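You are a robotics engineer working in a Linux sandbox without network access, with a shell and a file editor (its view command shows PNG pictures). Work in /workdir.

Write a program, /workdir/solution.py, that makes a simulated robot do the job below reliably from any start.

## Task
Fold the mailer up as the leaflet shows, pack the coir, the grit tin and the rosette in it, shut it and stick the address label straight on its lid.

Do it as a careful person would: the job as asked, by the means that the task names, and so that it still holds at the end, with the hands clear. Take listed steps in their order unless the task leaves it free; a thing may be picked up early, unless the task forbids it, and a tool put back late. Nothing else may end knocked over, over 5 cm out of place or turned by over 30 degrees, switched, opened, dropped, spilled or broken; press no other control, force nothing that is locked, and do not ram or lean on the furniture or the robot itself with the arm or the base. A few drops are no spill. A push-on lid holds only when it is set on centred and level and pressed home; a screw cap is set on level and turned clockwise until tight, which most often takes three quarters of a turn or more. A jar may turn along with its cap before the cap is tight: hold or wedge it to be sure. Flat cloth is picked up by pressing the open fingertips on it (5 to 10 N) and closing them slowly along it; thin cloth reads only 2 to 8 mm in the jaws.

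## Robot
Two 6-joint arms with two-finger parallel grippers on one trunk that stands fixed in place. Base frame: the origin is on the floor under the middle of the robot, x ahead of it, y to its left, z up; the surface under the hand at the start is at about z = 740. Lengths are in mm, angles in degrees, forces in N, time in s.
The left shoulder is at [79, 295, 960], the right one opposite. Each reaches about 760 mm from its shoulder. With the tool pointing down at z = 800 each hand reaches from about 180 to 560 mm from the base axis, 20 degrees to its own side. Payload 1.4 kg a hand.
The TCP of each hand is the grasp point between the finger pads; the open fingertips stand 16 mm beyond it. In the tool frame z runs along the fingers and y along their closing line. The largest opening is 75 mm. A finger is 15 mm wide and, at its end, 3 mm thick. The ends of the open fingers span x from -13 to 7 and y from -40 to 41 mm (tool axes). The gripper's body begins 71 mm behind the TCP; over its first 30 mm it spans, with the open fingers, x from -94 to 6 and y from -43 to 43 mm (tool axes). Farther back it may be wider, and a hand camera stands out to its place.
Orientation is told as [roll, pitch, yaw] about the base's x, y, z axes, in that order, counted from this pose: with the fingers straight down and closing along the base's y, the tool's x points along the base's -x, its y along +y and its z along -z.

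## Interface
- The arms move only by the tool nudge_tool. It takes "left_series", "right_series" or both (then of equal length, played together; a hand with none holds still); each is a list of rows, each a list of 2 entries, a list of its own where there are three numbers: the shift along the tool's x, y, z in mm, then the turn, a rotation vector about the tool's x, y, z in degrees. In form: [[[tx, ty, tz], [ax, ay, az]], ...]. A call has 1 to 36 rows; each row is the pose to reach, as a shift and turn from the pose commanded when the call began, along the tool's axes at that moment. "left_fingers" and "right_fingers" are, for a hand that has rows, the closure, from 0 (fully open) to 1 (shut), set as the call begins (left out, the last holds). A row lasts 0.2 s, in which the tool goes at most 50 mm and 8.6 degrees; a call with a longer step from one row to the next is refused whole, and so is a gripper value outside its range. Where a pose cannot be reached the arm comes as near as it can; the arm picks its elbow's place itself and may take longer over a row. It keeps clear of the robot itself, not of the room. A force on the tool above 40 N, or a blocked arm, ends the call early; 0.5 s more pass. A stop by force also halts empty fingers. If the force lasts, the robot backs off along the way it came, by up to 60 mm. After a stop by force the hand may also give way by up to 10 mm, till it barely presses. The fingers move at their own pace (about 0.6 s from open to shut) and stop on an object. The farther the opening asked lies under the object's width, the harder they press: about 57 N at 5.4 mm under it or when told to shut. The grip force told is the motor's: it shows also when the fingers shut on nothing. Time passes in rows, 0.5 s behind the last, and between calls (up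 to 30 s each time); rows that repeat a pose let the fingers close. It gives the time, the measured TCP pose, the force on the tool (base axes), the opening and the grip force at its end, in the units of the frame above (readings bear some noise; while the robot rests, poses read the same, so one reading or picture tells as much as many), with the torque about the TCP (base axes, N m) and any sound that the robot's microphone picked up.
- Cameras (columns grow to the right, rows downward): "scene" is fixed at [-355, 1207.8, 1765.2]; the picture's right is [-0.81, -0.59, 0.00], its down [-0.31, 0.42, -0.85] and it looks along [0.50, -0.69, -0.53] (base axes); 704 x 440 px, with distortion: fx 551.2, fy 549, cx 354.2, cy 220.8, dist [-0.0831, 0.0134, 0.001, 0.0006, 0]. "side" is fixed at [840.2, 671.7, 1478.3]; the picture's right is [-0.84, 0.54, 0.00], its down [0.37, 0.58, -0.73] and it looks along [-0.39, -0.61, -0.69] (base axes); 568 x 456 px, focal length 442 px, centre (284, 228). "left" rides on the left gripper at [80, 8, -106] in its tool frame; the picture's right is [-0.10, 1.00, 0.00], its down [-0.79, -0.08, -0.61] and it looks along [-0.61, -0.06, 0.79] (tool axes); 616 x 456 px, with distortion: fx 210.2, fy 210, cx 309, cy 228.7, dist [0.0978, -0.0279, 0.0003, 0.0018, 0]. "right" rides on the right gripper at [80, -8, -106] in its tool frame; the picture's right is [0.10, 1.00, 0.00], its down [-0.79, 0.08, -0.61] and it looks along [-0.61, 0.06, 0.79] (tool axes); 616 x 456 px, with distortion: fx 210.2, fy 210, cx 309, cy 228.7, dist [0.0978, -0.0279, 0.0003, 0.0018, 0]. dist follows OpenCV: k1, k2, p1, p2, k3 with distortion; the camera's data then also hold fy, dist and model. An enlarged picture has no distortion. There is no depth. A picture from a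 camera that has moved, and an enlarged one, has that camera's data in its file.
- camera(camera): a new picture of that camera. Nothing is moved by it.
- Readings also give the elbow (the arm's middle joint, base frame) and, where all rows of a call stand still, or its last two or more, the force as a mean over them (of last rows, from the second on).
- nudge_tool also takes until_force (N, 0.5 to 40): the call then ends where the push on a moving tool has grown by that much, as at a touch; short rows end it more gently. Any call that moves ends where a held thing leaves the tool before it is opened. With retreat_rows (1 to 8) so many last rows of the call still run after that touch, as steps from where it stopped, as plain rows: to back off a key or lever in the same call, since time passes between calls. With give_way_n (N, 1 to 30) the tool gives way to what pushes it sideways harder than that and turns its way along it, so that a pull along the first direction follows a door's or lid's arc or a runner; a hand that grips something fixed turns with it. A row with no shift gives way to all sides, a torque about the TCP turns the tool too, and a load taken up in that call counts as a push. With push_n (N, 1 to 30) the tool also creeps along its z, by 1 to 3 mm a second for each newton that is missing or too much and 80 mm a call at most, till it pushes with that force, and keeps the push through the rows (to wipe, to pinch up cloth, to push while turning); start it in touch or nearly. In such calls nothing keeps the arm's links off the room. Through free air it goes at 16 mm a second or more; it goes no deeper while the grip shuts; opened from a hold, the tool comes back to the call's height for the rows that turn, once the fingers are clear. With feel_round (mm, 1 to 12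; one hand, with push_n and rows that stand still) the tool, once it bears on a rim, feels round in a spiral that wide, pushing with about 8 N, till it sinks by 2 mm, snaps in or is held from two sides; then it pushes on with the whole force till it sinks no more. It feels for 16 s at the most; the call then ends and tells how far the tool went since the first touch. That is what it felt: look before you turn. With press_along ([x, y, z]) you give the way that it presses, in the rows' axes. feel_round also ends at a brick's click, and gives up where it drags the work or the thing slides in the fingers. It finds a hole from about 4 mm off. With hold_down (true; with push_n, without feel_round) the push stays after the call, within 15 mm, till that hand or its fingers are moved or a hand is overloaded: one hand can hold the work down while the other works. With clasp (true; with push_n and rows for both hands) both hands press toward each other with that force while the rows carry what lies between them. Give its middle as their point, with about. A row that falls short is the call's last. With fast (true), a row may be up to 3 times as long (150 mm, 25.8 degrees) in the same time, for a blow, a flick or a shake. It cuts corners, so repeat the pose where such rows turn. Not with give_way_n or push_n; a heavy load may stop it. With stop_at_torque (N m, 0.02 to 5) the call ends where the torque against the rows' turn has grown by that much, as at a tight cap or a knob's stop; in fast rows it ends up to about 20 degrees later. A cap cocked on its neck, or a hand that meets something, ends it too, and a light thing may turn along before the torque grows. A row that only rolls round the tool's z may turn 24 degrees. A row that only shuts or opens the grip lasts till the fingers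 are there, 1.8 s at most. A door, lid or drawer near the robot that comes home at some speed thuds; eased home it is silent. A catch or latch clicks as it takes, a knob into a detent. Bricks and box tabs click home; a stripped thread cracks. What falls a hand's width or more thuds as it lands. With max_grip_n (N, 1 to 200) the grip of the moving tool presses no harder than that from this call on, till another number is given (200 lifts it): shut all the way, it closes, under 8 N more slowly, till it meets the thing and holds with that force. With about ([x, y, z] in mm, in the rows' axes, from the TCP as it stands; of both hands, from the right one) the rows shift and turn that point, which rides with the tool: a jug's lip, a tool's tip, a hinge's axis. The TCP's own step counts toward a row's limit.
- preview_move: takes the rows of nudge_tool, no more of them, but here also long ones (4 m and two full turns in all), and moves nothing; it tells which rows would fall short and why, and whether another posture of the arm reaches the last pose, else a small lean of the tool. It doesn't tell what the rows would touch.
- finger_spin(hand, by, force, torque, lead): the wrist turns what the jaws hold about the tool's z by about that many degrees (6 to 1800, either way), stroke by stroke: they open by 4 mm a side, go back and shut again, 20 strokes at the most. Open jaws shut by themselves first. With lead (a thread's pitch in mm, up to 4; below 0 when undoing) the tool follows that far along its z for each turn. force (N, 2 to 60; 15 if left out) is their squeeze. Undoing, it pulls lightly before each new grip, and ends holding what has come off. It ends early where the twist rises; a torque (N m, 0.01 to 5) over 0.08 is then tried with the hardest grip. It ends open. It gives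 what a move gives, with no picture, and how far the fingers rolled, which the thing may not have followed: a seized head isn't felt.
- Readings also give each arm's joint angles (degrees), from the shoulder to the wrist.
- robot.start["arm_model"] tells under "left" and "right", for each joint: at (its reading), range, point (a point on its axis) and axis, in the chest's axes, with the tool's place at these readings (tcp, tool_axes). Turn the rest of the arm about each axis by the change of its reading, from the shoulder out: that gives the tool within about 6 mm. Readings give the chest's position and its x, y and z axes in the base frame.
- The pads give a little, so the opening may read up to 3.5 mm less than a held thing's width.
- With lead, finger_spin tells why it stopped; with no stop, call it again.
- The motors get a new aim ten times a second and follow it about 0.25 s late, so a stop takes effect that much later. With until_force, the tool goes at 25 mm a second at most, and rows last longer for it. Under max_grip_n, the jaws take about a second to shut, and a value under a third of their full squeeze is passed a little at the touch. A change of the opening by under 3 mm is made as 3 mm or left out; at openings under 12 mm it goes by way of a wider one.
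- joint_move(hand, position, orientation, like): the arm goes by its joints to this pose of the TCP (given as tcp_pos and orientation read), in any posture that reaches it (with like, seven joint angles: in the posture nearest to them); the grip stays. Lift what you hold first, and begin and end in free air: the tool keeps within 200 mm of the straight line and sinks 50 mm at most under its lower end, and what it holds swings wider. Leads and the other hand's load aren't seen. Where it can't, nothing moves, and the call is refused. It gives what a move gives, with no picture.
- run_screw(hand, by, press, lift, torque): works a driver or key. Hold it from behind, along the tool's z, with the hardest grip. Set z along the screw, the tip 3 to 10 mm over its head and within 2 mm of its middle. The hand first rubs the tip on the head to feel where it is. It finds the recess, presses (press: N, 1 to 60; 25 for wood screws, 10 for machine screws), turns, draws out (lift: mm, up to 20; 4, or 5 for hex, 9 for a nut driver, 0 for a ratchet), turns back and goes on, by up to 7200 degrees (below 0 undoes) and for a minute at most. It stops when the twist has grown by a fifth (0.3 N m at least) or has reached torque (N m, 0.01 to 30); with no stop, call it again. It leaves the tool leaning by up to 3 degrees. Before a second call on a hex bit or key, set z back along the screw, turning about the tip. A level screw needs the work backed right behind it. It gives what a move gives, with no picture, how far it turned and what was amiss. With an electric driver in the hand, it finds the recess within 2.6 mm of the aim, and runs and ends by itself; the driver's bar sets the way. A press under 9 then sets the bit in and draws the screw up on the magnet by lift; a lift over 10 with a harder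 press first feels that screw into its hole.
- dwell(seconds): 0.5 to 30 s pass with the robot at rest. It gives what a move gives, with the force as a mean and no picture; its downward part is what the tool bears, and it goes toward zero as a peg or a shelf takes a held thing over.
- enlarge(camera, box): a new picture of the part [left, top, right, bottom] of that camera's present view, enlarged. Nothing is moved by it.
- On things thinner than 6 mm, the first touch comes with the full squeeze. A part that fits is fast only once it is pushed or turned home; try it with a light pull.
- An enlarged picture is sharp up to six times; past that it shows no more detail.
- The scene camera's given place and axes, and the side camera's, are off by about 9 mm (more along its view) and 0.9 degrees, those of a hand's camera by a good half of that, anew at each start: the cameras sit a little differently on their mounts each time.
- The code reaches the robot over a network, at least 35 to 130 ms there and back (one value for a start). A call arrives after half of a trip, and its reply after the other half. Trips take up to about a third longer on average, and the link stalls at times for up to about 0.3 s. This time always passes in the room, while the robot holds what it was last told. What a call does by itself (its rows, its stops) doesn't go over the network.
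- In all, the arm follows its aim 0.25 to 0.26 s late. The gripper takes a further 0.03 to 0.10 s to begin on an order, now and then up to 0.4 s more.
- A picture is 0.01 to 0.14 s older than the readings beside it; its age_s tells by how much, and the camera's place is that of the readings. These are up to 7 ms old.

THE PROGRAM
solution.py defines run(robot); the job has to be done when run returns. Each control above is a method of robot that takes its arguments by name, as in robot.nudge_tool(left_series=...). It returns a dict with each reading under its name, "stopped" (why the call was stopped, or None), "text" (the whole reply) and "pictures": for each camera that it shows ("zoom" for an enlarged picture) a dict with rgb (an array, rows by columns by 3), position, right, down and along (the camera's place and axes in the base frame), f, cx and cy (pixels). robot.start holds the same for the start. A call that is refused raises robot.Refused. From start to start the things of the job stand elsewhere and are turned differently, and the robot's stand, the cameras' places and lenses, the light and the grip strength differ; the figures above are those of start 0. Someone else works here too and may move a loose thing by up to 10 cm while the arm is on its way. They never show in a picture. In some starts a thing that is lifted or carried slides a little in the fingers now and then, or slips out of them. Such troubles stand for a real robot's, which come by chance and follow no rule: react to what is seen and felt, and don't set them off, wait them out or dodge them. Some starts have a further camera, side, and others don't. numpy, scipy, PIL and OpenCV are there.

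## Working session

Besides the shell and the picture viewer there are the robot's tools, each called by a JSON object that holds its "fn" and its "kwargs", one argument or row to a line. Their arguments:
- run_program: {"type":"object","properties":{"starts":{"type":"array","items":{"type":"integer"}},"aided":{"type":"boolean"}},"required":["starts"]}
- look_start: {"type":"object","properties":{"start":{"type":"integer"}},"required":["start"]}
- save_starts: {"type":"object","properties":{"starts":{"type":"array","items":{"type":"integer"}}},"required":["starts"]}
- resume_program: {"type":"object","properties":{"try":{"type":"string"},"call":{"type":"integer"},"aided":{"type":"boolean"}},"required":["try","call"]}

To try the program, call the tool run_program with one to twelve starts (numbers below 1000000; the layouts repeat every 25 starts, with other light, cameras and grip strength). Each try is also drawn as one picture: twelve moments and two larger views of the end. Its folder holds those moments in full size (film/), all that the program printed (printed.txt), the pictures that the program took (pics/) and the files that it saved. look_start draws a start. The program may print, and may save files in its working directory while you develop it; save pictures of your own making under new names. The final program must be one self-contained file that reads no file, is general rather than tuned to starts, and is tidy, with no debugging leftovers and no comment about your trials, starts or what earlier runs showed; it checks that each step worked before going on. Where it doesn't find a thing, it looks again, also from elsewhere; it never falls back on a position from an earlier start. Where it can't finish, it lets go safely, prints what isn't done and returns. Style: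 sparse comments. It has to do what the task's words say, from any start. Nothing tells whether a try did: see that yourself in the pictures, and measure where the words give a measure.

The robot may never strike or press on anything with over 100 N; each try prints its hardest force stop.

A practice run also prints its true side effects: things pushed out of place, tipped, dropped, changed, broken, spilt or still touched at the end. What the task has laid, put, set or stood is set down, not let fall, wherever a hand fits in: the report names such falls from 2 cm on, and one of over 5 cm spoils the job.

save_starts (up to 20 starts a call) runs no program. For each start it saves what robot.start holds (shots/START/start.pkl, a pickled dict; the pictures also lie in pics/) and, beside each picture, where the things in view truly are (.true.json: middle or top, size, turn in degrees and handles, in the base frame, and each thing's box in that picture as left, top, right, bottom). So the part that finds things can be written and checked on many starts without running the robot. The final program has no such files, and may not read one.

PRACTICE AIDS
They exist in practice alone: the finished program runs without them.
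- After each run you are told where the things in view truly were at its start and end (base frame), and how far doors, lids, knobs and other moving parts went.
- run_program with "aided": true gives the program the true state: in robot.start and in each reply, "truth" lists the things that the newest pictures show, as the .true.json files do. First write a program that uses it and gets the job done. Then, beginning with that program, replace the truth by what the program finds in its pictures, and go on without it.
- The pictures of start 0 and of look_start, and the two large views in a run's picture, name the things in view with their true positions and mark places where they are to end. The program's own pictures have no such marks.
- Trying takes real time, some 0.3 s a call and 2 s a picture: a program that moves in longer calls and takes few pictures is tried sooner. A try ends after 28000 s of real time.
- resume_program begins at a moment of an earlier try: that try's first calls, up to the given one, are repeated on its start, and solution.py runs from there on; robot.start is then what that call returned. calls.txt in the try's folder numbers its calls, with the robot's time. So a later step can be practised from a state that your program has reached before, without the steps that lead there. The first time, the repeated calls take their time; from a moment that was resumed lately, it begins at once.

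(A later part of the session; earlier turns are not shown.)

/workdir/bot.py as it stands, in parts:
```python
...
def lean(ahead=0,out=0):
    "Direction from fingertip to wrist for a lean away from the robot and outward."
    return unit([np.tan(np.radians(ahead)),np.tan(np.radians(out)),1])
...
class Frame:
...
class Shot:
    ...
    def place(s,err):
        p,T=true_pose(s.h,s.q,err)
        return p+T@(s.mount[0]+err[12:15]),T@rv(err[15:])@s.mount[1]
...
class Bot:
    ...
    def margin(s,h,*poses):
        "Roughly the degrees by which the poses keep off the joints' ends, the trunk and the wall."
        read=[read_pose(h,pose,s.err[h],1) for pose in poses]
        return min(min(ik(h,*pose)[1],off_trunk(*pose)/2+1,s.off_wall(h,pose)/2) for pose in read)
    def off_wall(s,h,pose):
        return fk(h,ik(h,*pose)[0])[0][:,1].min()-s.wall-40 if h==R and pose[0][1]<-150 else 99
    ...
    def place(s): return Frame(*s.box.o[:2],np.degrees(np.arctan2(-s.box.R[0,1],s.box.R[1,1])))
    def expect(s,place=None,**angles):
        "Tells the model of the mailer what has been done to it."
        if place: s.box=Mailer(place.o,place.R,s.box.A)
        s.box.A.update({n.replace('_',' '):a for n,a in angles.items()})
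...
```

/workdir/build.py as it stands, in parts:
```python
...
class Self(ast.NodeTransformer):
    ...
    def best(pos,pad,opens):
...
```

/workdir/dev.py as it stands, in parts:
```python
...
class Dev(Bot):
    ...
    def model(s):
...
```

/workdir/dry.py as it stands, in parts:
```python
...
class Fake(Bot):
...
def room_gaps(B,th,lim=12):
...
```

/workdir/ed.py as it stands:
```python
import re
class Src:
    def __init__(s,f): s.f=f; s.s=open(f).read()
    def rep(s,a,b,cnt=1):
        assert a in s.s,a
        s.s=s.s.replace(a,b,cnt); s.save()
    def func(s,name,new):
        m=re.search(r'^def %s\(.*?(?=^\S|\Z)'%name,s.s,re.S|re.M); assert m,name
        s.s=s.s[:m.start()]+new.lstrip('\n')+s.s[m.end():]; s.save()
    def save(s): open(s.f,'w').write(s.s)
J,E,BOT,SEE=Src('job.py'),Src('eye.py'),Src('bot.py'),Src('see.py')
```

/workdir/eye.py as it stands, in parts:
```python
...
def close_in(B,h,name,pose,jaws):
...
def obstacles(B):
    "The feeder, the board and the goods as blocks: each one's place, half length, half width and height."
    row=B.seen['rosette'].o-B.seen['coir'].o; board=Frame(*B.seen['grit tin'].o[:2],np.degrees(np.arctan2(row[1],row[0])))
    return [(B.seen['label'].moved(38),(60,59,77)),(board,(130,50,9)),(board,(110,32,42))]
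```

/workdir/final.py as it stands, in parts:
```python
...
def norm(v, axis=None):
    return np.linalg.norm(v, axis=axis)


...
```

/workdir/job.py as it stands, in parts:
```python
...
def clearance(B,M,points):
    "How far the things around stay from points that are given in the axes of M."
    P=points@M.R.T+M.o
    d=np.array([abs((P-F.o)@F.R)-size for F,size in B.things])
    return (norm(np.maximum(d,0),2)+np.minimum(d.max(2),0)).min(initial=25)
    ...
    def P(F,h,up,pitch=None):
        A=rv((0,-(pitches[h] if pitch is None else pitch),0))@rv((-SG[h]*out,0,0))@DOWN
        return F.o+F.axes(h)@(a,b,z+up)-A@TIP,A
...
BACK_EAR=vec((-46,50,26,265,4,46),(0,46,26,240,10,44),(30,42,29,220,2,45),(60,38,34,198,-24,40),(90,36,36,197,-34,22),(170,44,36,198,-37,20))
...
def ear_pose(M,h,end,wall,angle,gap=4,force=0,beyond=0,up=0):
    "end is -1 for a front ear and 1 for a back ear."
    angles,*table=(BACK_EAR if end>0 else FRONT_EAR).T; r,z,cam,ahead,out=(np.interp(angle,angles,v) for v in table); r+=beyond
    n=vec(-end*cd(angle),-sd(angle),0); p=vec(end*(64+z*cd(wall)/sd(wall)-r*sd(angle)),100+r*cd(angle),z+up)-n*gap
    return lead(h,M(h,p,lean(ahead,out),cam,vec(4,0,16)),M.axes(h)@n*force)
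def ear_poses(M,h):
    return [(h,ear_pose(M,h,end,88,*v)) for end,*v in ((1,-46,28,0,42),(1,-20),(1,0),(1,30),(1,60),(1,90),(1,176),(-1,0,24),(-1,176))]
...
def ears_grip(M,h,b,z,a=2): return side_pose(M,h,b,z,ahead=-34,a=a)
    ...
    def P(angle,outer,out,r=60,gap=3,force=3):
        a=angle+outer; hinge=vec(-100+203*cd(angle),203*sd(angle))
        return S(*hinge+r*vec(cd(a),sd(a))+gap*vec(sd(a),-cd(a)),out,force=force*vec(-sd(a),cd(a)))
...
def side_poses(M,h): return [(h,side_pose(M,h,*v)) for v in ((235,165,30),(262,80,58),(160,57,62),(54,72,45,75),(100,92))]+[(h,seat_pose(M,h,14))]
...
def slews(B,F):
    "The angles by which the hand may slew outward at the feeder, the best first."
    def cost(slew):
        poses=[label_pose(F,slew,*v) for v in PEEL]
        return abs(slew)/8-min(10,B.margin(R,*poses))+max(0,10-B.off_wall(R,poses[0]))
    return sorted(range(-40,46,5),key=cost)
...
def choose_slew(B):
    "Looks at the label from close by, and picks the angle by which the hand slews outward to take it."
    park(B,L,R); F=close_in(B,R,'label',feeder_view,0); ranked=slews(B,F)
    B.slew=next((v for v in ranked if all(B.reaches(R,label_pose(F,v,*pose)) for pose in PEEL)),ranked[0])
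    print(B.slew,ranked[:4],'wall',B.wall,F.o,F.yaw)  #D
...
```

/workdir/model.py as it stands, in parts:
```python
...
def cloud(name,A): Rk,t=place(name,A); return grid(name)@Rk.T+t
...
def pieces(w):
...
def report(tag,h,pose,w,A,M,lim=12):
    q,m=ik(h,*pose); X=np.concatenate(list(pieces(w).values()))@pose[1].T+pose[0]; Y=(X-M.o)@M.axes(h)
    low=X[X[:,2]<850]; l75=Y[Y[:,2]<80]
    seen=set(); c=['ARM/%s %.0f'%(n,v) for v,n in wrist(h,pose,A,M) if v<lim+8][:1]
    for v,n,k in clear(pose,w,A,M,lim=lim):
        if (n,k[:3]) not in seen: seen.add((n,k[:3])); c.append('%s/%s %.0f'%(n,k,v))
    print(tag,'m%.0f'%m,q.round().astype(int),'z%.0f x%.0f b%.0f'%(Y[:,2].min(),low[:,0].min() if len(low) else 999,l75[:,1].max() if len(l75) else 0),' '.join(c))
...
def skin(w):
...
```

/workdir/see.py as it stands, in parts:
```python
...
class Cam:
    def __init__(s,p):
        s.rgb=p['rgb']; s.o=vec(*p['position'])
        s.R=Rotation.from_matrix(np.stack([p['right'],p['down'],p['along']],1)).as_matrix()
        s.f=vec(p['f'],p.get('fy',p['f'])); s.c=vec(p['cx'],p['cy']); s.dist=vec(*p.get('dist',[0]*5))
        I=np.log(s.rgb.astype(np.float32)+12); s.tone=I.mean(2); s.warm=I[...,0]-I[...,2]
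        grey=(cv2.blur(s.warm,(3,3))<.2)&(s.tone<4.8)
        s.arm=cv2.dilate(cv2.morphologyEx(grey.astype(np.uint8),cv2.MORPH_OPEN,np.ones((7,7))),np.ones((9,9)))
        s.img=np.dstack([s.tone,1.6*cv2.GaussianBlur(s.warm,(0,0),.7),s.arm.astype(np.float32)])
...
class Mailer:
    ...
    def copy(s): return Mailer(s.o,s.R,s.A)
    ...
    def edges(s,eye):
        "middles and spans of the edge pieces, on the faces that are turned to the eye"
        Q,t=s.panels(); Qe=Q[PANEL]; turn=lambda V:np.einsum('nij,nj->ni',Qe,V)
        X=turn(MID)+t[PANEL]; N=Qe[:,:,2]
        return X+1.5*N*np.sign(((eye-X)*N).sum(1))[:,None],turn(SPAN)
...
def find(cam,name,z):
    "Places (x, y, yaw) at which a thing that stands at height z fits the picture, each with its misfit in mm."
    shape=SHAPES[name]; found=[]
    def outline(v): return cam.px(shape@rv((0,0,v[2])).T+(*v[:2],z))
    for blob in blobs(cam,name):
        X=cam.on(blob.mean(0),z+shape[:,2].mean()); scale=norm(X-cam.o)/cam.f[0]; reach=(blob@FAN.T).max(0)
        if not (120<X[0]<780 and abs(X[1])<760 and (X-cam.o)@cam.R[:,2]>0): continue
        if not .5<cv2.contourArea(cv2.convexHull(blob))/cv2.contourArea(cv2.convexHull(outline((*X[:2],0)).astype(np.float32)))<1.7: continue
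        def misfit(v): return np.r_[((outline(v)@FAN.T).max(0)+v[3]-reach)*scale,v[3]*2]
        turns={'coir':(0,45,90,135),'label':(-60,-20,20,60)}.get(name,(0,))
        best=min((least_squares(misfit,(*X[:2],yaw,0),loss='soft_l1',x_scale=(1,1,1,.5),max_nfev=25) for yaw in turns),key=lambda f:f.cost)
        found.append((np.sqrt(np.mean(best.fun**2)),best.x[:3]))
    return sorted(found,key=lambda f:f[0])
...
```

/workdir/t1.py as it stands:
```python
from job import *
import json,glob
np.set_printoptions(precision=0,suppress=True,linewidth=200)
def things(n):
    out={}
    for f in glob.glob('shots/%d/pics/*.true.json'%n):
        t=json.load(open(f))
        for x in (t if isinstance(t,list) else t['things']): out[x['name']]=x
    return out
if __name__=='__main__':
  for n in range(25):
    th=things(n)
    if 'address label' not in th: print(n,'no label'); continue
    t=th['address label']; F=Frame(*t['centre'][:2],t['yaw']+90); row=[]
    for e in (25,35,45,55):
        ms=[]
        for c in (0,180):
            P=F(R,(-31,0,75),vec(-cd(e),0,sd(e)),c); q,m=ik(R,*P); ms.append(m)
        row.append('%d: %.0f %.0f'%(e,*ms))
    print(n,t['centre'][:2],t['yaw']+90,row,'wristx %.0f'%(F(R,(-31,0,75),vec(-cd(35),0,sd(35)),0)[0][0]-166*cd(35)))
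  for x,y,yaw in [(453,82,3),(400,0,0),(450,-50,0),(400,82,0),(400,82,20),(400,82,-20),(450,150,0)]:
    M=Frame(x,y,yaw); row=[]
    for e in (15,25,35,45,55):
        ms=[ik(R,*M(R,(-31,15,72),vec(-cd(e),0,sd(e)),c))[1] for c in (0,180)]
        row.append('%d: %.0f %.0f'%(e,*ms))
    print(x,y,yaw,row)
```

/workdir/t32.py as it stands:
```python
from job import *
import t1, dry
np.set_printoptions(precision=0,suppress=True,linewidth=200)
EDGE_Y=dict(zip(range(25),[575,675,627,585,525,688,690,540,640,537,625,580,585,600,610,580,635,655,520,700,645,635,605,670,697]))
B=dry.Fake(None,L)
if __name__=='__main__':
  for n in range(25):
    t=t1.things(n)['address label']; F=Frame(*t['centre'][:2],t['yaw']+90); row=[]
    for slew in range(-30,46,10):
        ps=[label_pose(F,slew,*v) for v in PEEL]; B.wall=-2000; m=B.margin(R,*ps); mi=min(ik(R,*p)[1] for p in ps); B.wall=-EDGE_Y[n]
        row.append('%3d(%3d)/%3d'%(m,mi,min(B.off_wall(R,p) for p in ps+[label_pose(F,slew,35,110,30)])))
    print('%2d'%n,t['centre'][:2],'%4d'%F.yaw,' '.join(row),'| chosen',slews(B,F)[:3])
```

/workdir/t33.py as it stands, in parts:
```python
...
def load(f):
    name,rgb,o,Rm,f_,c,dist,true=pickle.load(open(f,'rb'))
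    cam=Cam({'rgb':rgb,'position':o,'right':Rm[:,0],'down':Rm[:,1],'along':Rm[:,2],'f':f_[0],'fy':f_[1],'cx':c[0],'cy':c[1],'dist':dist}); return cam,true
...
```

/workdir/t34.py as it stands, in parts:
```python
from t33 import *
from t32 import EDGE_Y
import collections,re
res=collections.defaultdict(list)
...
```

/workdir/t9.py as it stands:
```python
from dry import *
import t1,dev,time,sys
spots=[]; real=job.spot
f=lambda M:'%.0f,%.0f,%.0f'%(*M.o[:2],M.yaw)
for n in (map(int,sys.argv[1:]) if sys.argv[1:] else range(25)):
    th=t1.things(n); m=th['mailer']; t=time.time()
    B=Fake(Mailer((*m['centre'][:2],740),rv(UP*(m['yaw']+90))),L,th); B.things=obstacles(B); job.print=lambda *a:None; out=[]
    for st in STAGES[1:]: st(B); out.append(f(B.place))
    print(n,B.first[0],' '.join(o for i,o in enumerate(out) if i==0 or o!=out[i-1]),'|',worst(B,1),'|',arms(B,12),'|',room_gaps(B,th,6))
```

```bash
cd /workdir && python3 - <<'E'
from ed import *
J.rep("F=close_in(B,R,'label',feeder_view,0); ranked=slews(B,F)","F=close_in(B,R,'label',feeder_view,0); ranked=slews(B,F); B.things[0]=obstacles(B)[0]")
SEE.rep("found.append((np.sqrt(np.mean(best.fun**2)),best.x[:3]))","found.append((np.sqrt(np.mean(best.fun**2)),vec(*best.x[:2],(best.x[2]+90)%180-90)))")
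s=open('t9.py').read()
s=s.replace("job.print=lambda *a:None; out=[]","job.print=lambda *a:None; out=[]; B.wall=-EDGE_Y[n]").replace("spots=[]","from t32 import EDGE_Y\nspots=[]").replace("room_gaps(B,th,6))","room_gaps(B,th,6),'| wall',min((round(B.off_wall(h,p)),tag) for tag,h,p,w,box in B.rows))")
open('t9.py','w').write(s)
E
nproc; (for g in "0 1 2 3 4 5 6" "7 8 9 10 11 12" "13 14 15 16 17 18" "19 20 21 22 23 24"; do OMP_NUM_THREADS=1 python3 t9.py $g > v/t9_${g%% *}.txt 2>&1 & done; wait); cat v/t9_0.txt v/t9_7.txt v/t9_13.txt v/t9_19.txt | cut -c1-330
```

```text
2
0 l 310,20,20 405,50,4 392,45,24 370,-10,-0 370,140,-0 385,0,-0 404,10,-0 404,14,2 425,0,24 |  |  | pinch_wing:74L[-5 goods/root+] pinch_wing:76L[1 goods/body] | wall (99, 'anchor:295R')
1 l 280,10,-4 405,-20,4 392,-16,16 370,-20,-0 385,0,-4 385,-10,-0 404,10,-0 404,14,2 410,0,28 | raise_back:114RT -12 raise_back:115RT -5 |  | fold_ear:199R[2 feeder/motor] | wall (54, 'peel:515R')
2 l 295,30,-0 405,-30,4 392,-16,16 355,-30,-0 340,0,4 385,-50,-0 404,10,-0 404,14,2 410,10,20 | peel:515RT -7 peel:516RT -5 peel:518RT -8 peel:520RT -7 peel:521RT -5 offer:532RT -8 |  | fold_ear:199R[1 feeder/motor] | wall (99, 'anchor:295R')
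3 l 310,60,-0 405,20,4 392,14,20 385,20,4 385,80,-0 385,0,-0 404,10,-0 404,14,2 410,0,28 | fold_ear:198R 1far |  | fold_ear:199R[5 feeder/motor] | wall (60, 'peel:515R')
4 l 310,70,-0 390,100,8 391,107,32 355,100,-0 370,130,-0 385,0,-0 404,10,-0 404,14,2 410,0,28 | raise_back:120LT -1 raise_back:120L -1J6 crease_back:129R -7far crease_back:131L -1J6 crease_back:131R -6far crease_back:133R -7far |  | fold_ear:199R[1 feeder/motor] | wall (52, 'peel:515R')
5 l 280,-30,20 420,-130,12 393,-87,12 385,-80,4 370,-80,-4 385,-80,-0 404,10,-0 404,14,2 425,20,8 | drag:40LT -18 drag:42LT -18 drag:34LT -2 drag:43LT -0 raise_back:114RT -18 raise_back:115L -1J3 raise_back:115RT -10 |  | fold_ear:199R[4 feeder/motor] | wall (99, 'anchor:295R')
6 l 295,30,-4 405,-50,8 392,4,20 355,-80,-0 340,-10,8 385,-70,-0 404,10,-0 404,14,2 425,10,-0 | fold_ear:198R -1far stick:540R -2J4 |  | fold_ear:199R[4 feeder/motor] | wall (99, 'anchor:295R')
7 l 310,60,-0 405,40,4 392,45,24 385,40,4 385,110,-4 385,0,-0 404,10,-0 404,14,2 410,110,4 | stick:542R 1J4 |  |  | wall (34, 'peel:515R')
8 l 295,40,-0 405,0,4 392,-16,16 385,0,4 385,50,-4 385,0,-0 404,10,-0 404,14,2 410,0,24 |  |  |  | wall (99, 'anchor:295R')
9 l 310,90,4 390,90,8 391,107,32 385,100,8 400,140,-4 385,0,-0 404,10,-0 404,14,2 425,20,8 | raise_back:120LT -1 crease_back:129R -4far crease_back:131R -3far crease_back:133R -3far |  | fold_ear:199R[1 feeder/motor] | wall (59, 'peel:515R')
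10 l 295,40,-4 405,0,4 392,-16,16 385,-10,4 370,30,-0 385,0,-0 404,10,-0 404,14,2 410,0,24 |  |  |  | wall (91, 'peel:515R')
11 l 310,60,-0 405,50,4 391,66,28 385,60,4 385,90,-4 385,0,-0 404,10,-0 404,14,2 425,10,-0 | drag:32RT -16 drag:34RT -29 drag:40RT -19 stick:540R -2J4 |  | fold_ear:199R[1 feeder/motor] | wall (28, 'peel:515R')
12 l 310,60,-0 405,40,4 392,45,24 385,40,4 385,50,-4 385,0,-0 404,10,-0 404,14,2 410,0,28 |  |  | fold_ear:199R[-14 feeder/body] | wall (80, 'peel:515R')
13 l 310,60,-0 405,40,4 392,24,20 385,30,4 370,110,-0 385,0,-0 404,10,-0 404,14,2 410,0,28 |  |  |  | wall (99, 'anchor:295R')
14 l 310,60,-0 405,20,4 392,24,20 385,20,4 385,100,-4 385,0,-0 404,10,-0 404,14,2 410,0,28 |  |  |  | wall (99, 'anchor:295R')
15 l 310,60,-0 405,20,4 392,14,20 385,20,4 385,70,-4 385,0,-0 404,10,-0 404,14,2 425,10,-0 | peel:515RT -2 stick:540R -2J4 |  |  | wall (67, 'peel:515R')
16 l 295,10,12 405,0,4 392,-16,16 385,0,4 385,40,-8 385,0,-0 404,10,-0 404,14,2 410,0,28 | raise_back:114RT -2 |  |  | wall (46, 'peel:515R')
17 l 280,-30,20 405,-30,4 392,-16,16 385,-10,4 370,0,-0 385,-10,-0 404,10,-0 404,14,2 410,110,4 | drag:40LT -18 drag:42LT -18 drag:43LT -0 raise_back:114RT -18 raise_back:115L -1J3 raise_back:115RT -10 stick:542R 1J4 |  | fold_ear:199R[4 feeder/motor] | wall (99, 'anchor:295R')
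18 l 310,50,4 405,30,4 392,45,24 385,40,4 385,50,-4 385,0,-0 404,10,-0 404,14,2 425,0,24 |  |  | fold_ear:199R[1 feeder/motor] | wall (10, 'peel:515R')
19 l 280,-10,8 405,-40,4 392,-16,16 385,-20,4 370,-20,-0 385,-20,-0 404,10,-0 404,14,2 410,110,4 | raise_back:114RT -16 raise_back:115RT -8 stick:542R 1J4 |  | fold_ear:199R[5 feeder/motor] | wall (99, 'anchor:295R')
20 l 280,10,-8 405,-40,4 392,-16,16 385,-50,4 340,20,4 385,-30,-0 404,10,-0 404,14,2 410,0,32 | raise_back:114RT -15 raise_back:115RT -8 |  | fold_ear:199R[1 feeder/motor] | wall (99, 'anchor:295R')
21 l 295,10,16 405,-50,4 393,-47,12 385,-40,4 370,-20,-0 385,-40,-0 404,10,-0 404,14,2 410,0,24 | raise_back:114RT -3 |  | fold_ear:199R[3 feeder/motor] | wall (99, 'anchor:295R')
22 l 295,40,-0 405,10,4 392,4,20 385,10,4 385,40,-4 385,0,-0 404,10,-0 404,14,2 410,80,4 | stick:540R 0J4 stick:542R 1J4 |  | fold_ear:199R[5 feeder/motor] | wall (89, 'peel:515R')
23 l 310,60,-0 405,10,4 392,14,20 385,10,4 370,70,-0 385,0,-0 404,10,-0 404,14,2 425,20,4 |  |  |  | wall (99, 'anchor:295R')
24 l 295,0,20 405,0,4 392,-16,16 385,-70,4 385,0,-4 385,0,-0 404,10,-0 404,14,2 410,0,28 | drag:40LT -3 drag:42LT -3 raise_back:114RT -3 |  |  | wall (99, 'anchor:295R')
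```

```bash
cd /workdir && grep -n "fold_ear:\|^==" runs/179_start62/log.txt | cut -c1-140 | sed -n 5,50p; cat runs/179_start62/printed.txt | tail -5; cat mont.py
```

```text
108:== raise_front /114 t=186
136:== first_ears /137 t=228
148:149 fold_ear:198 trav L 48 205 111 F -5 -1 0 w0
149:150 fold_ear:198 go L 128 122 22 F 8 1 -5 w0
150:151 fold_ear:199 go L 65 66 35 F -6 1 4 w0 back=75 Lbe=172 yaw=5
151:152 fold_ear:200 go L 31 105 102 F 0 0 -5 w0 back=82 Lbe=91
152:153 fold_ear:201 LOOK L q0.46 err -3 0 r-0.9 t0 front=85/86 Lbe=92/91
153:154 fold_ear:198 trav L -85 155 106 F -3 1 -1 w0
154:155 fold_ear:198 go L -89 161 31 F 0 -2 3 w0
155:156 fold_ear:199 go L -49 68 28 F 10 5 2 w0 Lfe=172
156:157 fold_ear:200 go L -21 102 101 F -1 1 -2 w0 Lfe=92
157:158 fold_ear:201 LOOK L q0.49 err -1 0 r-0.2 t0 front=85/85 Lfe=92/92 Lbe=92/91
179:== second_ears /179 t=315
185:185 fold_ear:198 trav R 40 213 112 F -5 0 0 w0
186:186 fold_ear:198 go R 121 129 21 F 11 0 -3 w0
187:187 fold_ear:199 go R 49 90 36 F -6 5 2 w0 Lfe=93 Lbe=94 Rbe=142 x=396 y=74 yaw=2
188:188 fold_ear:200 go R 13 112 103 F 0 0 -4 w0 Rbe=72 x=393 y=68
189:189 fold_ear:201 LOOK R q0.44 err 2 -2 r-0.9 t2 front=89/87 Rbe=72/72
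190:190 fold_ear:198 trav R 46 210 112 F -7 0 0 w0 yaw=0
191:191 fold_ear:198 go R 92 157 22 F -9 0 3 w0 Lbe=92
192:192 fold_ear:199 go R 54 71 38 F -7 3 3 w0 Rbe=172 x=399 yaw=3
193:193 fold_ear:200 go R 25 103 103 F 0 -1 -4 w0 Lfe=91 Rbe=91 x=394 yaw=0
194:194 fold_ear:201 LOOK R q0.42 err 4 -1 r-1.5 t2 front=86/87 Rbe=91/91
195:195 fold_ear:198 trav R -87 155 109 F 1 0 -4 w0
196:196 fold_ear:198 go R -90 156 37 F 0 0 3 w0
197:197 fold_ear:199 go R -50 65 31 F 3 0 -3 w0 Lbe=89 Rfe=163 x=381 y=63 yaw=-6
198:198 fold_ear:200 go R -1 97 103 F -1 -1 -3 w0 Rfe=85 Rbe=73
199:199 fold_ear:201 LOOK R q0.43 err 2 -1 r-0.8 t2 front=87/87 Rfe=84/85 Rbe=75/73
201:== first_side /200 t=371
287:== second_side /285 t=507
352:== to_packing /348 t=603
360:== pack /355 t=613
447:== fold_flaps /439 t=745
522:== shut_box /513 t=887
553:== turn_box /543 t=938
570:== peel /557 t=960
603:== turn_box /589 t=999
605:== peel /589 t=999
import sys,glob,pickle
from PIL import Image
from see import *
ims=[]
for a in sys.argv[1:]:
    if '_' in a: d=a; continue
    ims.append(Image.fromarray(pickle.load(open(sorted(glob.glob('runs/%s/looks/%03d*.pkl'%(d,int(a))))[0],'rb'))[1]))
c=2 if len(ims)<=4 else 3; w=616 if c==2 else 510; h=w*456//616
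W=Image.new('RGB',(w*c,h*((len(ims)+c-1)//c)))
for j,i in enumerate(ims): W.paste(i.resize((w,h),Image.LANCZOS),((j%c)*w,(j//c)*h))
W.save('v/a.png')
```

View /workdir/runs/179_start62/film.png

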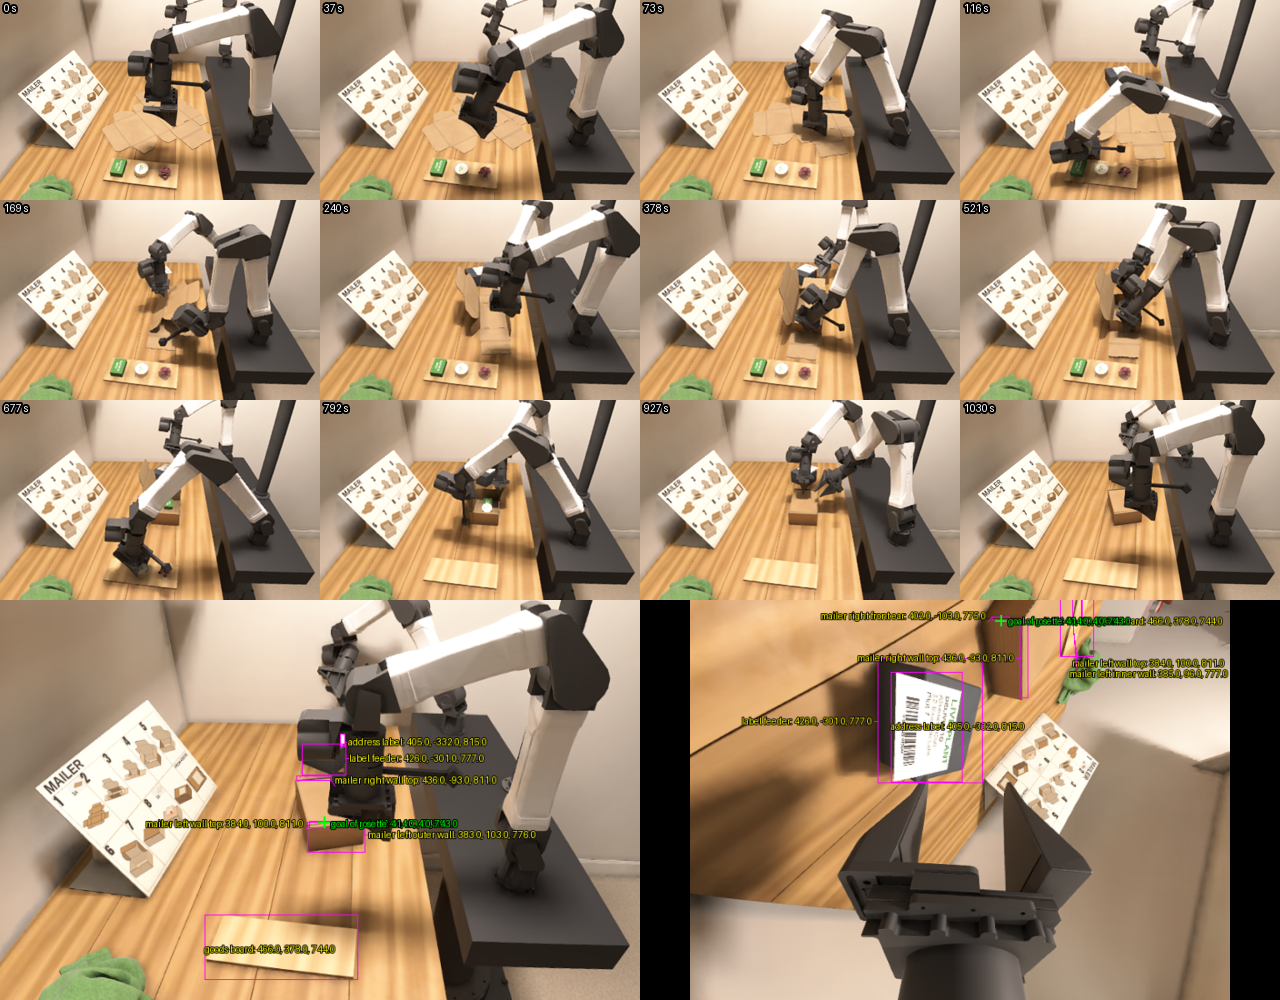

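```bash
cd /workdir && ls runs/179_start62/looks | tr '\n' ' ' | cut -c1-500; python3 mont.py 179_start62 184 189 194 199; cat > t39.py <<'E'
from dry import *
import t1,dev,sys
from t32 import EDGE_Y
job.print=lambda *a:None
def gapto(B,poses):
    F,size=B.things[0]; P,names=model.skin(0); best=(999,)
    for h,(p,T) in poses:
        d=abs((P@T.T+p-F.o)@F.R)-size; d=norm(np.maximum(d,0),1)+np.minimum(d.max(1),0); best=min(best,(round(d.min()),names[d.argmin()]))
    return best
n=int(sys.argv[1]); th=t1.things(n); m=th['mailer']
B=Fake(Mailer((385,40,740),np.eye(3)),L,th); B.things=obstacles(B); B.expect(front=90,back=90,lid=-20,left_front_ear=90,left_back_ear=90)
print([(F.o,F.yaw) for F,s in B.things])
for x in (340,355,370,385,400):
  for y,yaw in ((30,0),(50,-4),(70,0),(70,8),(70,-12),(90,0)):
    M=Frame(x,y,yaw); card=(B.box.edges(B.place.o)[0]-B.place.o)@B.place.R; card=card[(card[:,2]<60)&(abs(card[:,1])>104)]
    poses=lambda M:ear_poses(M,R)+side_poses(M,R)+[(L,ears_grip(M,L,100,13))]
    hands=np.concatenate([HAND@T.T+p-ROOM.o for _,(p,T) in poses(ROOM)]); hands=hands[(hands[:,2]<88)&(abs(hands[:,1])>120)]
    print(x,y,yaw,'card %.0f hands %.0f'%(clearance(B,M,card),clearance(B,M,hands)),gapto(B,poses(M)),'m%.0f'%min(B.margin(h,p) for h,p in poses(M)))
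for a in (-46,-20,0,15,30,45,60,75,90,120):
    p,T=ear_pose(ROOM,R,1,88,a); X=model.skin(0)[0]@T.T+p-ROOM.o; low=X[X[:,2]<80]; i=low[:,1].argmin(); print(a,low[i].round(),'lowest beyond 200:',X[X[:,1]<-200][:,2].min().round())
E
python3 t39.py 12
```

```text
028c.pkl 028g.pkl 028r.pkl 030l.pkl 032.pkl 043.pkl 046.pkl 056.pkl 059.pkl 075.pkl 104.pkl 117.pkl 120.pkl 123.pkl 137.pkl 143.pkl 145.pkl 148.pkl 153.pkl 158.pkl 161.pkl 164.pkl 168.pkl 170.pkl 181.pkl 184.pkl 189.pkl 194.pkl 199.pkl 202.pkl 288.pkl 290.pkl 301.pkl 304.pkl 325.pkl 327.pkl 355.pkl 359c.pkl 373.pkl 384g.pkl 398.pkl 416r.pkl 430.pkl 438.pkl 439c.pkl 439g.pkl 439r.pkl 442.pkl 447.pkl 455.pkl 467.pkl 472.pkl 478.pkl 486.pkl 498.pkl 500.pkl 510.pkl 515.pkl 526.pkl 532.pkl 543.pkl 54
[(array([ 474., -287.,  740.]), 23.0), (array([465., 378., 740.]), np.float64(175.91438322002512)), (array([465., 378., 740.]), np.float64(175.91438322002512))]
340 30 0 card 25 hands -20 (-20, np.str_('body')) m7
340 50 -4 card 25 hands -8 (-8, np.str_('motor')) m-5
340 70 0 card 17 hands -8 (-8, np.str_('motor')) m7
340 70 8 card 15 hands -8 (-8, np.str_('motor')) m-0
340 70 -12 card 15 hands -3 (-6, np.str_('body')) m-26
340 90 0 card -3 hands 3 (-1, np.str_('motor')) m7
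355 30 0 card 25 hands -17 (-19, np.str_('body')) m14
355 50 -4 card 25 hands -12 (-12, np.str_('body')) m3
355 70 0 card 16 hands -8 (-8, np.str_('motor')) m11
355 70 8 card 14 hands 2 (-2, np.str_('motor')) m-8
355 70 -12 card 14 hands -5 (-5, np.str_('motor')) m-19
355 90 0 card -4 hands -3 (-4, np.str_('motor')) m10
370 30 0 card 25 hands -22 (-22, np.str_('body')) m10
370 50 -4 card 25 hands -8 (-12, np.str_('body')) m10
370 70 0 card 15 hands -8 (-8, np.str_('motor')) m10
370 70 8 card 13 hands 5 (4, np.str_('motor')) m-15
370 70 -12 card 13 hands -8 (-8, np.str_('motor')) m-11
370 90 0 card -5 hands -8 (-8, np.str_('motor')) m9
385 30 0 card 21 hands -28 (-28, np.str_('body')) m2
385 50 -4 card 25 hands -8 (-9, np.str_('neck')) m12
385 70 0 card 14 hands -8 (-8, np.str_('motor')) m2
385 70 8 card 11 hands 7 (8, np.str_('motor')) m-23
385 70 -12 card 12 hands -8 (-8, np.str_('motor')) m-4
385 90 0 card -6 hands -8 (-8, np.str_('motor')) m1
400 30 0 card 15 hands -22 (-27, np.str_('body')) m-6
400 50 -4 card 25 hands -14 (-14, np.str_('body')) m7
400 70 0 card 13 hands -3 (-4, np.str_('motor')) m-6
400 70 8 card 10 hands 6 (5, np.str_('body')) m-30
400 70 -12 card 11 hands -10 (-10, np.str_('body')) m2
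400 90 0 card -7 hands 2 (0, np.str_('motor')) m-6
-46 [ 207. -236.   60.] lowest beyond 200: 42.0
-20 [ 165. -262.   76.] lowest beyond 200: 29.0
0 [ 180. -298.   78.] lowest beyond 200: 20.0
15 [ 150. -314.   78.] lowest beyond 200: 17.0
30 [ 118. -326.   79.] lowest beyond 200: 14.0
45 [  69. -318.   80.] lowest beyond 200: 22.0
60 [  21. -272.   45.] lowest beyond 200: 27.0
75 [   0. -258.   65.] lowest beyond 200: 45.0
90 [ -19. -239.   80.] lowest beyond 200: 60.0
120 [ -20. -218.   79.] lowest beyond 200: 61.0
```

View /workdir/v/a.png

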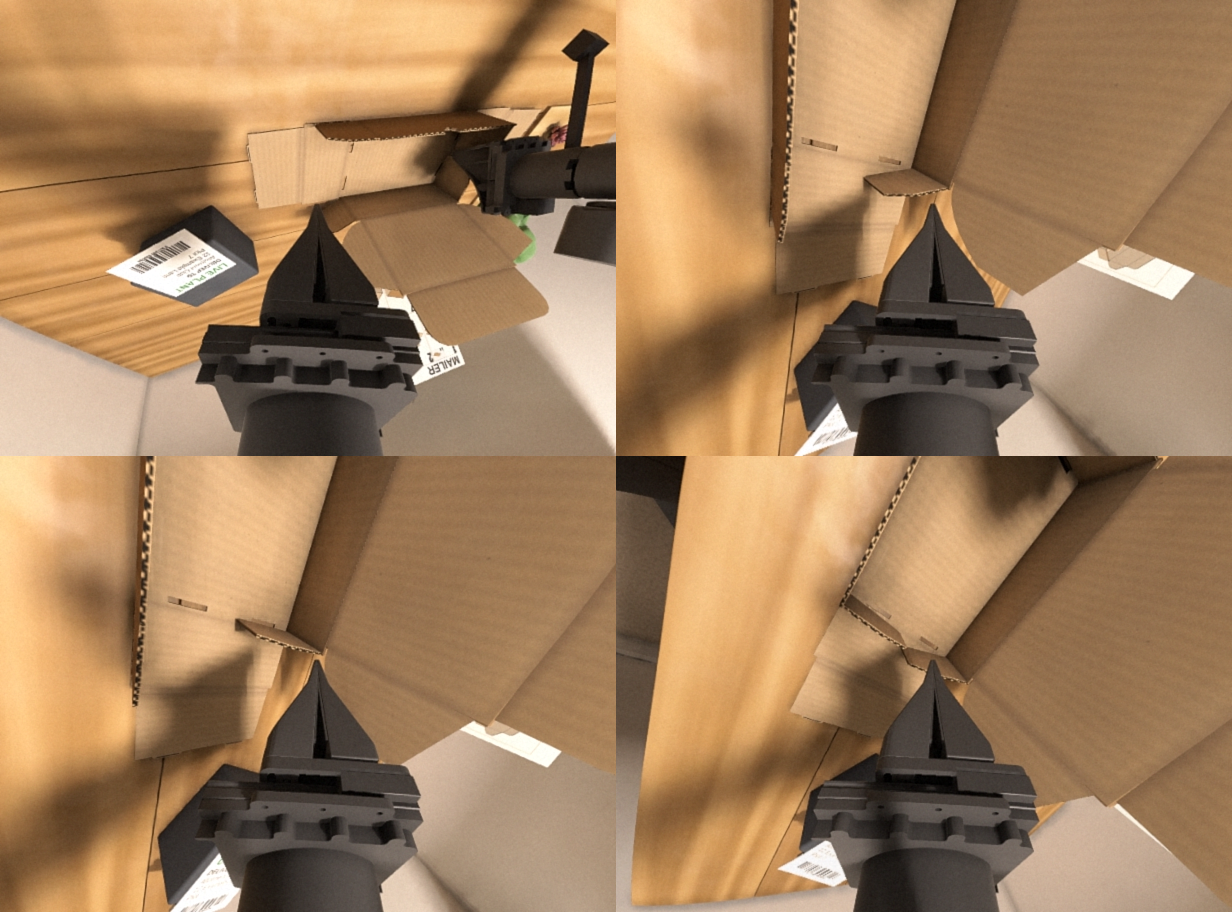

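```bash
cd /workdir && cat > t40.py <<'E'
from dry import *
import pickle
np.set_printoptions(precision=0,suppress=True,linewidth=200)
for n in (184,189,194):
    h,rgb,o,Rm,f_,c,dist,*_=pickle.load(open('runs/179_start62/looks/%03d.pkl'%n,'rb'))
    cam=Cam({'rgb':rgb,'position':o,'right':Rm[:,0],'down':Rm[:,1],'along':Rm[:,2],'f':f_[0],'fy':f_[1],'cx':c[0],'cy':c[1],'dist':dist})
    print(n,[(round(m,1),v) for m,v in find(cam,'label',815)][:1], [cam.on(vec(*p),815) for p in {184:[(107,270),(163,304)],189:[(152,455)],194:[(170,455)]}[n]])
M=Frame(385,40,0)
for a in (-46,-20,0,15,30,45,60,75,90,120,170):
    pose=ear_pose(M,R,1,86,a); A={'front':88,'back':86,'lid':-20,'beR':a,'feR':0,'wingR':3}
    model.report('%d'%a,R,pose,0,A,M,20)
model.report('in1',R,ear_pose(M,R,1,86,-46,28,beyond=45,up=25),0,dict(A,beR=-40),M,20)
model.report('in2',R,ear_pose(M,R,1,86,-46,28,beyond=42),0,dict(A,beR=-40),M,20)
model.report('in3',R,ear_pose(M,R,1,86,-46,28,beyond=4),0,dict(A,beR=-40),M,20)
E
python3 t40.py; grep -h "fold_ear:201 LOOK\|set_front.*LOOK\|second_ears.*LOOK" runs/179_start5[0-6]/log.txt | cut -c1-130 | head -12; grep -h "ALL\|lid=" runs/179_start54/log.txt | sed -n 5,22p | grep -o "lid=[-0-9/]*\|back=[-0-9/]*" | tr '\n' ' '
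```

```text
184 [(np.float64(0.8), array([ 452., -298.,   23.]))] [array([ 428., -360.,  815.]), array([ 525., -345.,  815.])]
189 [(np.float64(19.1), array([ 401., -359.,   21.]))] [array([ 330., -305.,  815.])]
194 [(np.float64(19.0), array([ 417., -340.,   23.]))] [array([ 366., -319.,  815.])]
-46 m25 [ 9 65 65 45 44 14] z24 x398 b236 beR/tip+ -4 beR/fin+ 1 wingR/body 17 wingR/fin+ 20
-20 m29 [ 8 64 69 48 45 20] z22 x412 b257 beR/tip- -4 beR/fin+ -2 wingR/body 16 outerR/tip+ 19
0 m34 [ 7 62 73 48 46 27] z20 x447 b298 beR/tip- -1 beR/fin+ 2 wingR/body 15 outerR/tip+ 16
15 m43 [ 7 57 85 38 45 38] z17 x426 b310 beR/tip- -1 beR/fin- 3 outerR/tip- 15 wingR/body 15
30 m43 [ 7 52 95 28 45 49] z14 x407 b316 beR/tip- -0 beR/fin- 5 outerR/tip+ 16 wingR/body 17 topR/tip- 19
45 m48 [  9  43 114   5  50  67] z22 x379 b318 beR/tip- 0 beR/fin- 5 outerR/tip+ 17
60 m34 [ 12  36 129 -17  58  84] z27 x354 b272 beR/tip- -0 beR/fin- 5 innerR/root- 17 outerR/tip+ 19 innerR/body 20
75 m27 [ 19  31 135 -21  72  91] z31 x339 b258 beR/tip+ -0 beR/fin+ 6
90 m21 [ 26  28 138 -24  87  97] z33 x329 b239 beR/tip+ -0 beR/fin+ 5 feR/body 17
120 m18 [ 30  29 136 -24  91 100] z34 x327 b211 beR/tip+ -0 beR/fin+ 7 feR/body 15
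170 m17 [ 33  33 128 -21  94 101] z34 x349 b183 beR/tip+ -1 back/tip+ 4 beR/fin+ 8 wingR/body 8 back/fin+ 10 wingR/fin+ 11 wingR/root+ 11 lid/fin+ 13 wingR/tip+ 14 lid/tip+ 14
in1 m0 [ 7 85 18 74 44 10] z49 x535 b232 
in2 m2 [ 7 83 27 67 44 11] z24 x445 b248 
in3 m15 [10 70 53 50 44 15] z24 x417 b221 beR/tip- 14 beR/fin- 14
143 set_front:214 LOOK L q0.54 err -1 -1 r-0.2 t0 front=88/86 back=84/84 lid=-24/-23? Lfe=2/0 Lbe=-38/-37?
146 set_front:214 LOOK L q0.52 err -3 -1 r-0.3 t0 front=87/84 back=83/84 lid=-23/-23? Lfe=2/0 Lbe=-38/-37?
151 fold_ear:201 LOOK L q0.42 err -2 0 r-0.5 t0 front=83/84 Lbe=92/92
157 fold_ear:201 LOOK L q0.49 err 1 0 r-0.1 t0 front=85/84 Lfe=92/92 Lbe=91/92
160 set_front:214 LOOK L q0.52 err -1 0 r0.3 t0 front=86/84 back=82/82 lid=-24/-23? Lfe=95/92 Lbe=90/92
163 set_front:214 LOOK L q0.52 err -2 -1 r-0.1 t0 front=88/86 back=82/82 lid=-24/-23? Lfe=94/92 Lbe=90/92
181 second_ears:304 LOOK R q0.49 err 0 -1 r-0.5 t0 front=87/86 back=92/92
184 second_ears:305 LOOK R q0.50 err -1 -2 r-0.4 t1 
190 fold_ear:201 LOOK R q0.37 err -1 0 r-1.0 t2 front=83/86 Rbe=91/91
196 fold_ear:201 LOOK R q0.47 err -1 -1 r-0.3 t1 front=85/86 Rfe=87/88 Rbe=92/91
152 set_front:214 LOOK L q0.52 err 0 1 r0.7 t0 front=71/73 back=87/87 lid=-26/-26? Lfe=-0/0 Lbe=-38/-39? Lwin=8/-3 Rbe=-38/-32
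155 set_front:214 LOOK L q0.54 err 1 2 r0.4 t0 front=95/94 back=87/87 lid=-25/-26 Lfe=1/0 Lbe=-38/-39? Rbe=-38/-32
lid=3 back=133/98 lid=3/4 back=139 lid=-2 back=142 lid=-5 back=146 lid=-8 back=151 lid=-12 back=156 lid=-18 back=163 lid=-55 lid=-44 back=157 lid=-37 lid=-28 lid=-19 lid=-38 back=85/157 lid=-37/-37 lid=-33 lid=-35 lid=-28 back=88/88 lid=-26/-26 
```

```bash
cd /workdir && cat > t41.py <<'E'
from dry import *
from scipy.spatial import ConvexHull
import sys
np.set_printoptions(precision=0,suppress=True,linewidth=200)
M=Frame(385,50,0); Ms=[Frame(385,50,0),Frame(370,110,-2),Frame(385,-20,0)]
hull={k:ConvexHull(P).equations for k,P in model.pieces(0).items()}; skin=model.skin(0)[0][::3]
def clouds(a):
    out={}
    for n,sets in (('wingR',((84,-23,3),(92,-24,6))),('lid',((92,-24,0),)),('back',((88,0,0),)),('beR',((88,0,0),)),('feR',((88,0,0),))):
        out[n]=np.concatenate([model.cloud(n,{'front':88,'back':b,'lid':l,'wingR':w,'beR':a,'feR':0}) for b,l,w in sets])[::2]@M.R.T+M.o
    out['lid']=out['lid'][out['lid'][:,1]<M.o[1]-60]; out['back']=out['back'][out['back'][:,1]<M.o[1]-60]
    return out
def pose_of(F,a,v,gap=4):
    r,z,cam,ahead,out=v; n=vec(-cd(a),-sd(a),0); p=vec(64+z*cd(88)/sd(88)-r*sd(a),100+r*cd(a),z)-n*gap
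    return F(R,p,lean(ahead,out),cam,vec(4,0,16))
def judge(a,v,C):
    p,T=pose_of(M,a,v); d={}
    for n,X in C.items():
        Y=(X-p)@T; d[n]=min((Y@E[:,:3].T+E[:,3]).max(1).min()-1.5 for k,E in hull.items() if not (n=='beR' and k[:3]=='tip'))
    X=skin@T.T+p-M.o; b=-X[:,1]; ext=(b-3*np.maximum(X[:,2]-80,0)).max()
    return ext,min(d['wingR'],d['lid'],d['back'],d['feR']),d['beR'],min(ik(R,*pose_of(F,a,v))[1] for F in Ms),X[:,2].min()
if __name__=='__main__':
  rng=np.random.default_rng(0); angles,*table=BACK_EAR.T
  for a in map(int,sys.argv[1:]):
    C=clouds(a); v0=vec(*[np.interp(a,angles,t) for t in table]); base=judge(a,v0,C)
    def cost(v):
        ext,c,e,m,z=judge(a,v,C)
        return ext+12*max(0,15-c)+12*max(0,min(2,base[2])-e)+6*max(0,12-m)+6*max(0,18-z)+3*max(0,v[0]-50)+3*max(0,36-v[0])+5*max(0,v[1]-38)+5*max(0,22-v[1])
    res=[]
    for start in (v0,v0*(1,1,0,0,1)+(0,0,268,0,0),v0*(1,1,0,0,0)+(0,0,230,-25,30)):
        v=start.copy(); c=cost(v)
        for i in range(260):
            w=v+rng.normal(size=5)*(2,2,8,5,4)*(1-i/300); cw=cost(w)
            if cw<c: v,c=w,cw
        res.append((round(c),v.round(),np.array(judge(a,v,C))))
    print(a,'now',v0,np.array(base)); [print('    ',*r) for r in res]
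E
export OMP_NUM_THREADS=1; python3 t41.py -46 0 30 60 > v/o1.txt & python3 t41.py -20 15 45 75 > v/o2.txt; wait; cat v/o1.txt v/o2.txt
```

```text
-46 now [ 50.  26. 265.   4.  46.] [236.  12.   1.  24.  25.]
     234 [ 50.  27. 265.  11.  46.] [234.  16.   1.  12.  26.]
     234 [ 50.  23. 270.  11.  46.] [233.  15.   1.  12.  22.]
     252 [ 49.  29. 279. -18.  56.] [252.  15.   4.  34.  27.]
0 now [ 46.  26. 240.  10.  44.] [297.  15.   3.  31.  23.]
     243 [ 45.  23. 279.  21.  45.] [243.  15.   4.  13.  22.]
     244 [ 49.  22. 280.  20.  42.] [244.  15.   4.  13.  21.]
     285 [ 49.  36. 189. -11.  23.] [285.  16.   3.  12.  33.]
30 now [ 42.  29. 220.   2.  45.] [325.  14.   5.  43.  17.]
     244 [ 46.  22. 268.   3.  45.] [244.  15.   5.  43.  21.]
     245 [ 44.  27. 271.   0.  49.] [245.  15.   5.  39.  25.]
     246 [ 46.  26. 268.   2.  47.] [246.  15.   5.  41.  25.]
60 now [ 38.  34. 198. -24.  40.] [288.  23.   6.  20.  30.]
     248 [ 38.  35. 263. -21.  56.] [248.  15.   8.  34.  33.]
     247 [ 38.  38. 268. -21.  58.] [247.  15.   8.  32.  36.]
     126 [ 42.  35. 257. -46. -26.] [126.  18.   2.  40.  33.]
-20 now [ 48.  26. 251.   7.  45.] [262.  12.  -1.  27.  24.]
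     250 [ 45.  31. 246.  16.  38.] [250.  16.  -1.  12.  28.]
     242 [ 49.  23. 284.  16.  44.] [242.  15.   0.  12.  22.]
     251 [ 48.  27. 281. -33.  48.] [251.  15.   0.  46.  25.]
15 now [ 44.  28. 230.   6.  44.] [313.  17.   4.  42.  20.]
     245 [ 48.  25. 274.  23.  45.] [245.  15.   6.  12.  24.]
     243 [ 44.  22. 273.  20.  46.] [243.  15.   5.  19.  21.]
     196 [ 49.  38. 234. -38.  13.] [196.  15.   5.  38.  36.]
45 now [ 40.  32. 209. -11.  42.] [312.  16.   5.  35.  24.]
     163 [ 50.  37. 265. -41.   4.] [163.  15.   4.  36.  35.]
     248 [ 47.  33. 268.   2.  53.] [248.  15.   8.  35.  31.]
     245 [ 40.  31. 286. -33.  53.] [245.  15.   2.  40.  29.]
75 now [ 37.  35. 198. -29.  31.] [256.  24.   7.  15.  33.]
     120 [ 49.  37. 261. -36. -17.] [120.  16.   3.  51.  36.]
     118 [ 46.  37. 260. -39. -23.] [118.  16.   2.  46.  36.]
     125 [ 50.  38. 261. -34.  -9.] [125.  15.   4.  50.  36.]
```

```bash
cd /workdir && cat > t42.py <<'E'
from t41 import *
T=vec((-46,50,26,268,6,48),(0,47,24,272,12,47),(30,45,25,268,0,48),(50,42,32,264,-26,46),(70,40,36,240,-36,16),(90,37,36,202,-34,16),(170,44,36,198,-37,20))
angles,*table=T.T
for a in (-46,-23,0,15,30,40,50,60,70,80,90,105,120,140,170):
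    v=vec(*[np.interp(a,angles,t) for t in table]); a0,*t0=BACK_EAR.T; v0=vec(*[np.interp(a,a0,t) for t in t0]); C=clouds(a)
    print(a,v,np.array(judge(a,v,C)),'   old',np.array(judge(a,v0,C)))
E
python3 t42.py
```

```text
-46 [ 50.  26. 268.   6.  48.] [238.  13.   2.  21.  25.]    old [236.  12.   1.  24.  25.]
-23 [ 48.  25. 270.   9.  48.] [248.  17.  -0.  23.  24.]    old [260.  12.  -1.  27.  24.]
0 [ 47.  24. 272.  12.  47.] [249.  18.   2.  27.  23.]    old [297.  15.   3.  31.  23.]
15 [ 46.  24. 270.   6.  48.] [250.  18.   3.  41.  23.]    old [313.  17.   4.  42.  20.]
30 [ 45.  25. 268.   0.  48.] [248.  17.   4.  40.  24.]    old [325.  14.   5.  43.  17.]
40 [ 44.  28. 266. -13.  47.] [252.  14.   4.  42.  27.]    old [322.  14.   5.  41.  22.]
50 [ 42.  32. 264. -26.  46.] [250.  12.   3.  46.  30.]    old [303.  18.   6.  30.  27.]
60 [ 41.  34. 252. -31.  31.] [215.   8.   1.  41.  32.]    old [288.  23.   6.  20.  30.]
70 [ 40.  36. 240. -36.  16.] [171.  13.  -2.  35.  34.]    old [261.  24.   7.  16.  32.]
80 [ 38.  36. 221. -35.  16.] [201.  18.  -0.  27.  34.]    old [251.  21.   6.  13.  33.]
90 [ 37.  36. 202. -34.  16.] [230.  15.   3.  10.  35.]    old [238.  16.   5.   9.  35.]
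105 [ 38.  36. 201. -35.  17.] [220.  14.   5.   9.  35.]    old [228.  15.   6.   8.  35.]
120 [ 40.  36. 200. -35.  18.] [210.  14.   7.   8.  35.]    old [217.  15.   8.   7.  35.]
140 [ 41.  36. 200. -36.  18.] [200.  15.   9.   7.  35.]    old [204.  15.   9.   6.  35.]
170 [ 44.  36. 198. -37.  20.] [189.   1.   7.   6.  35.]    old [189.   1.   7.   6.  35.]
```

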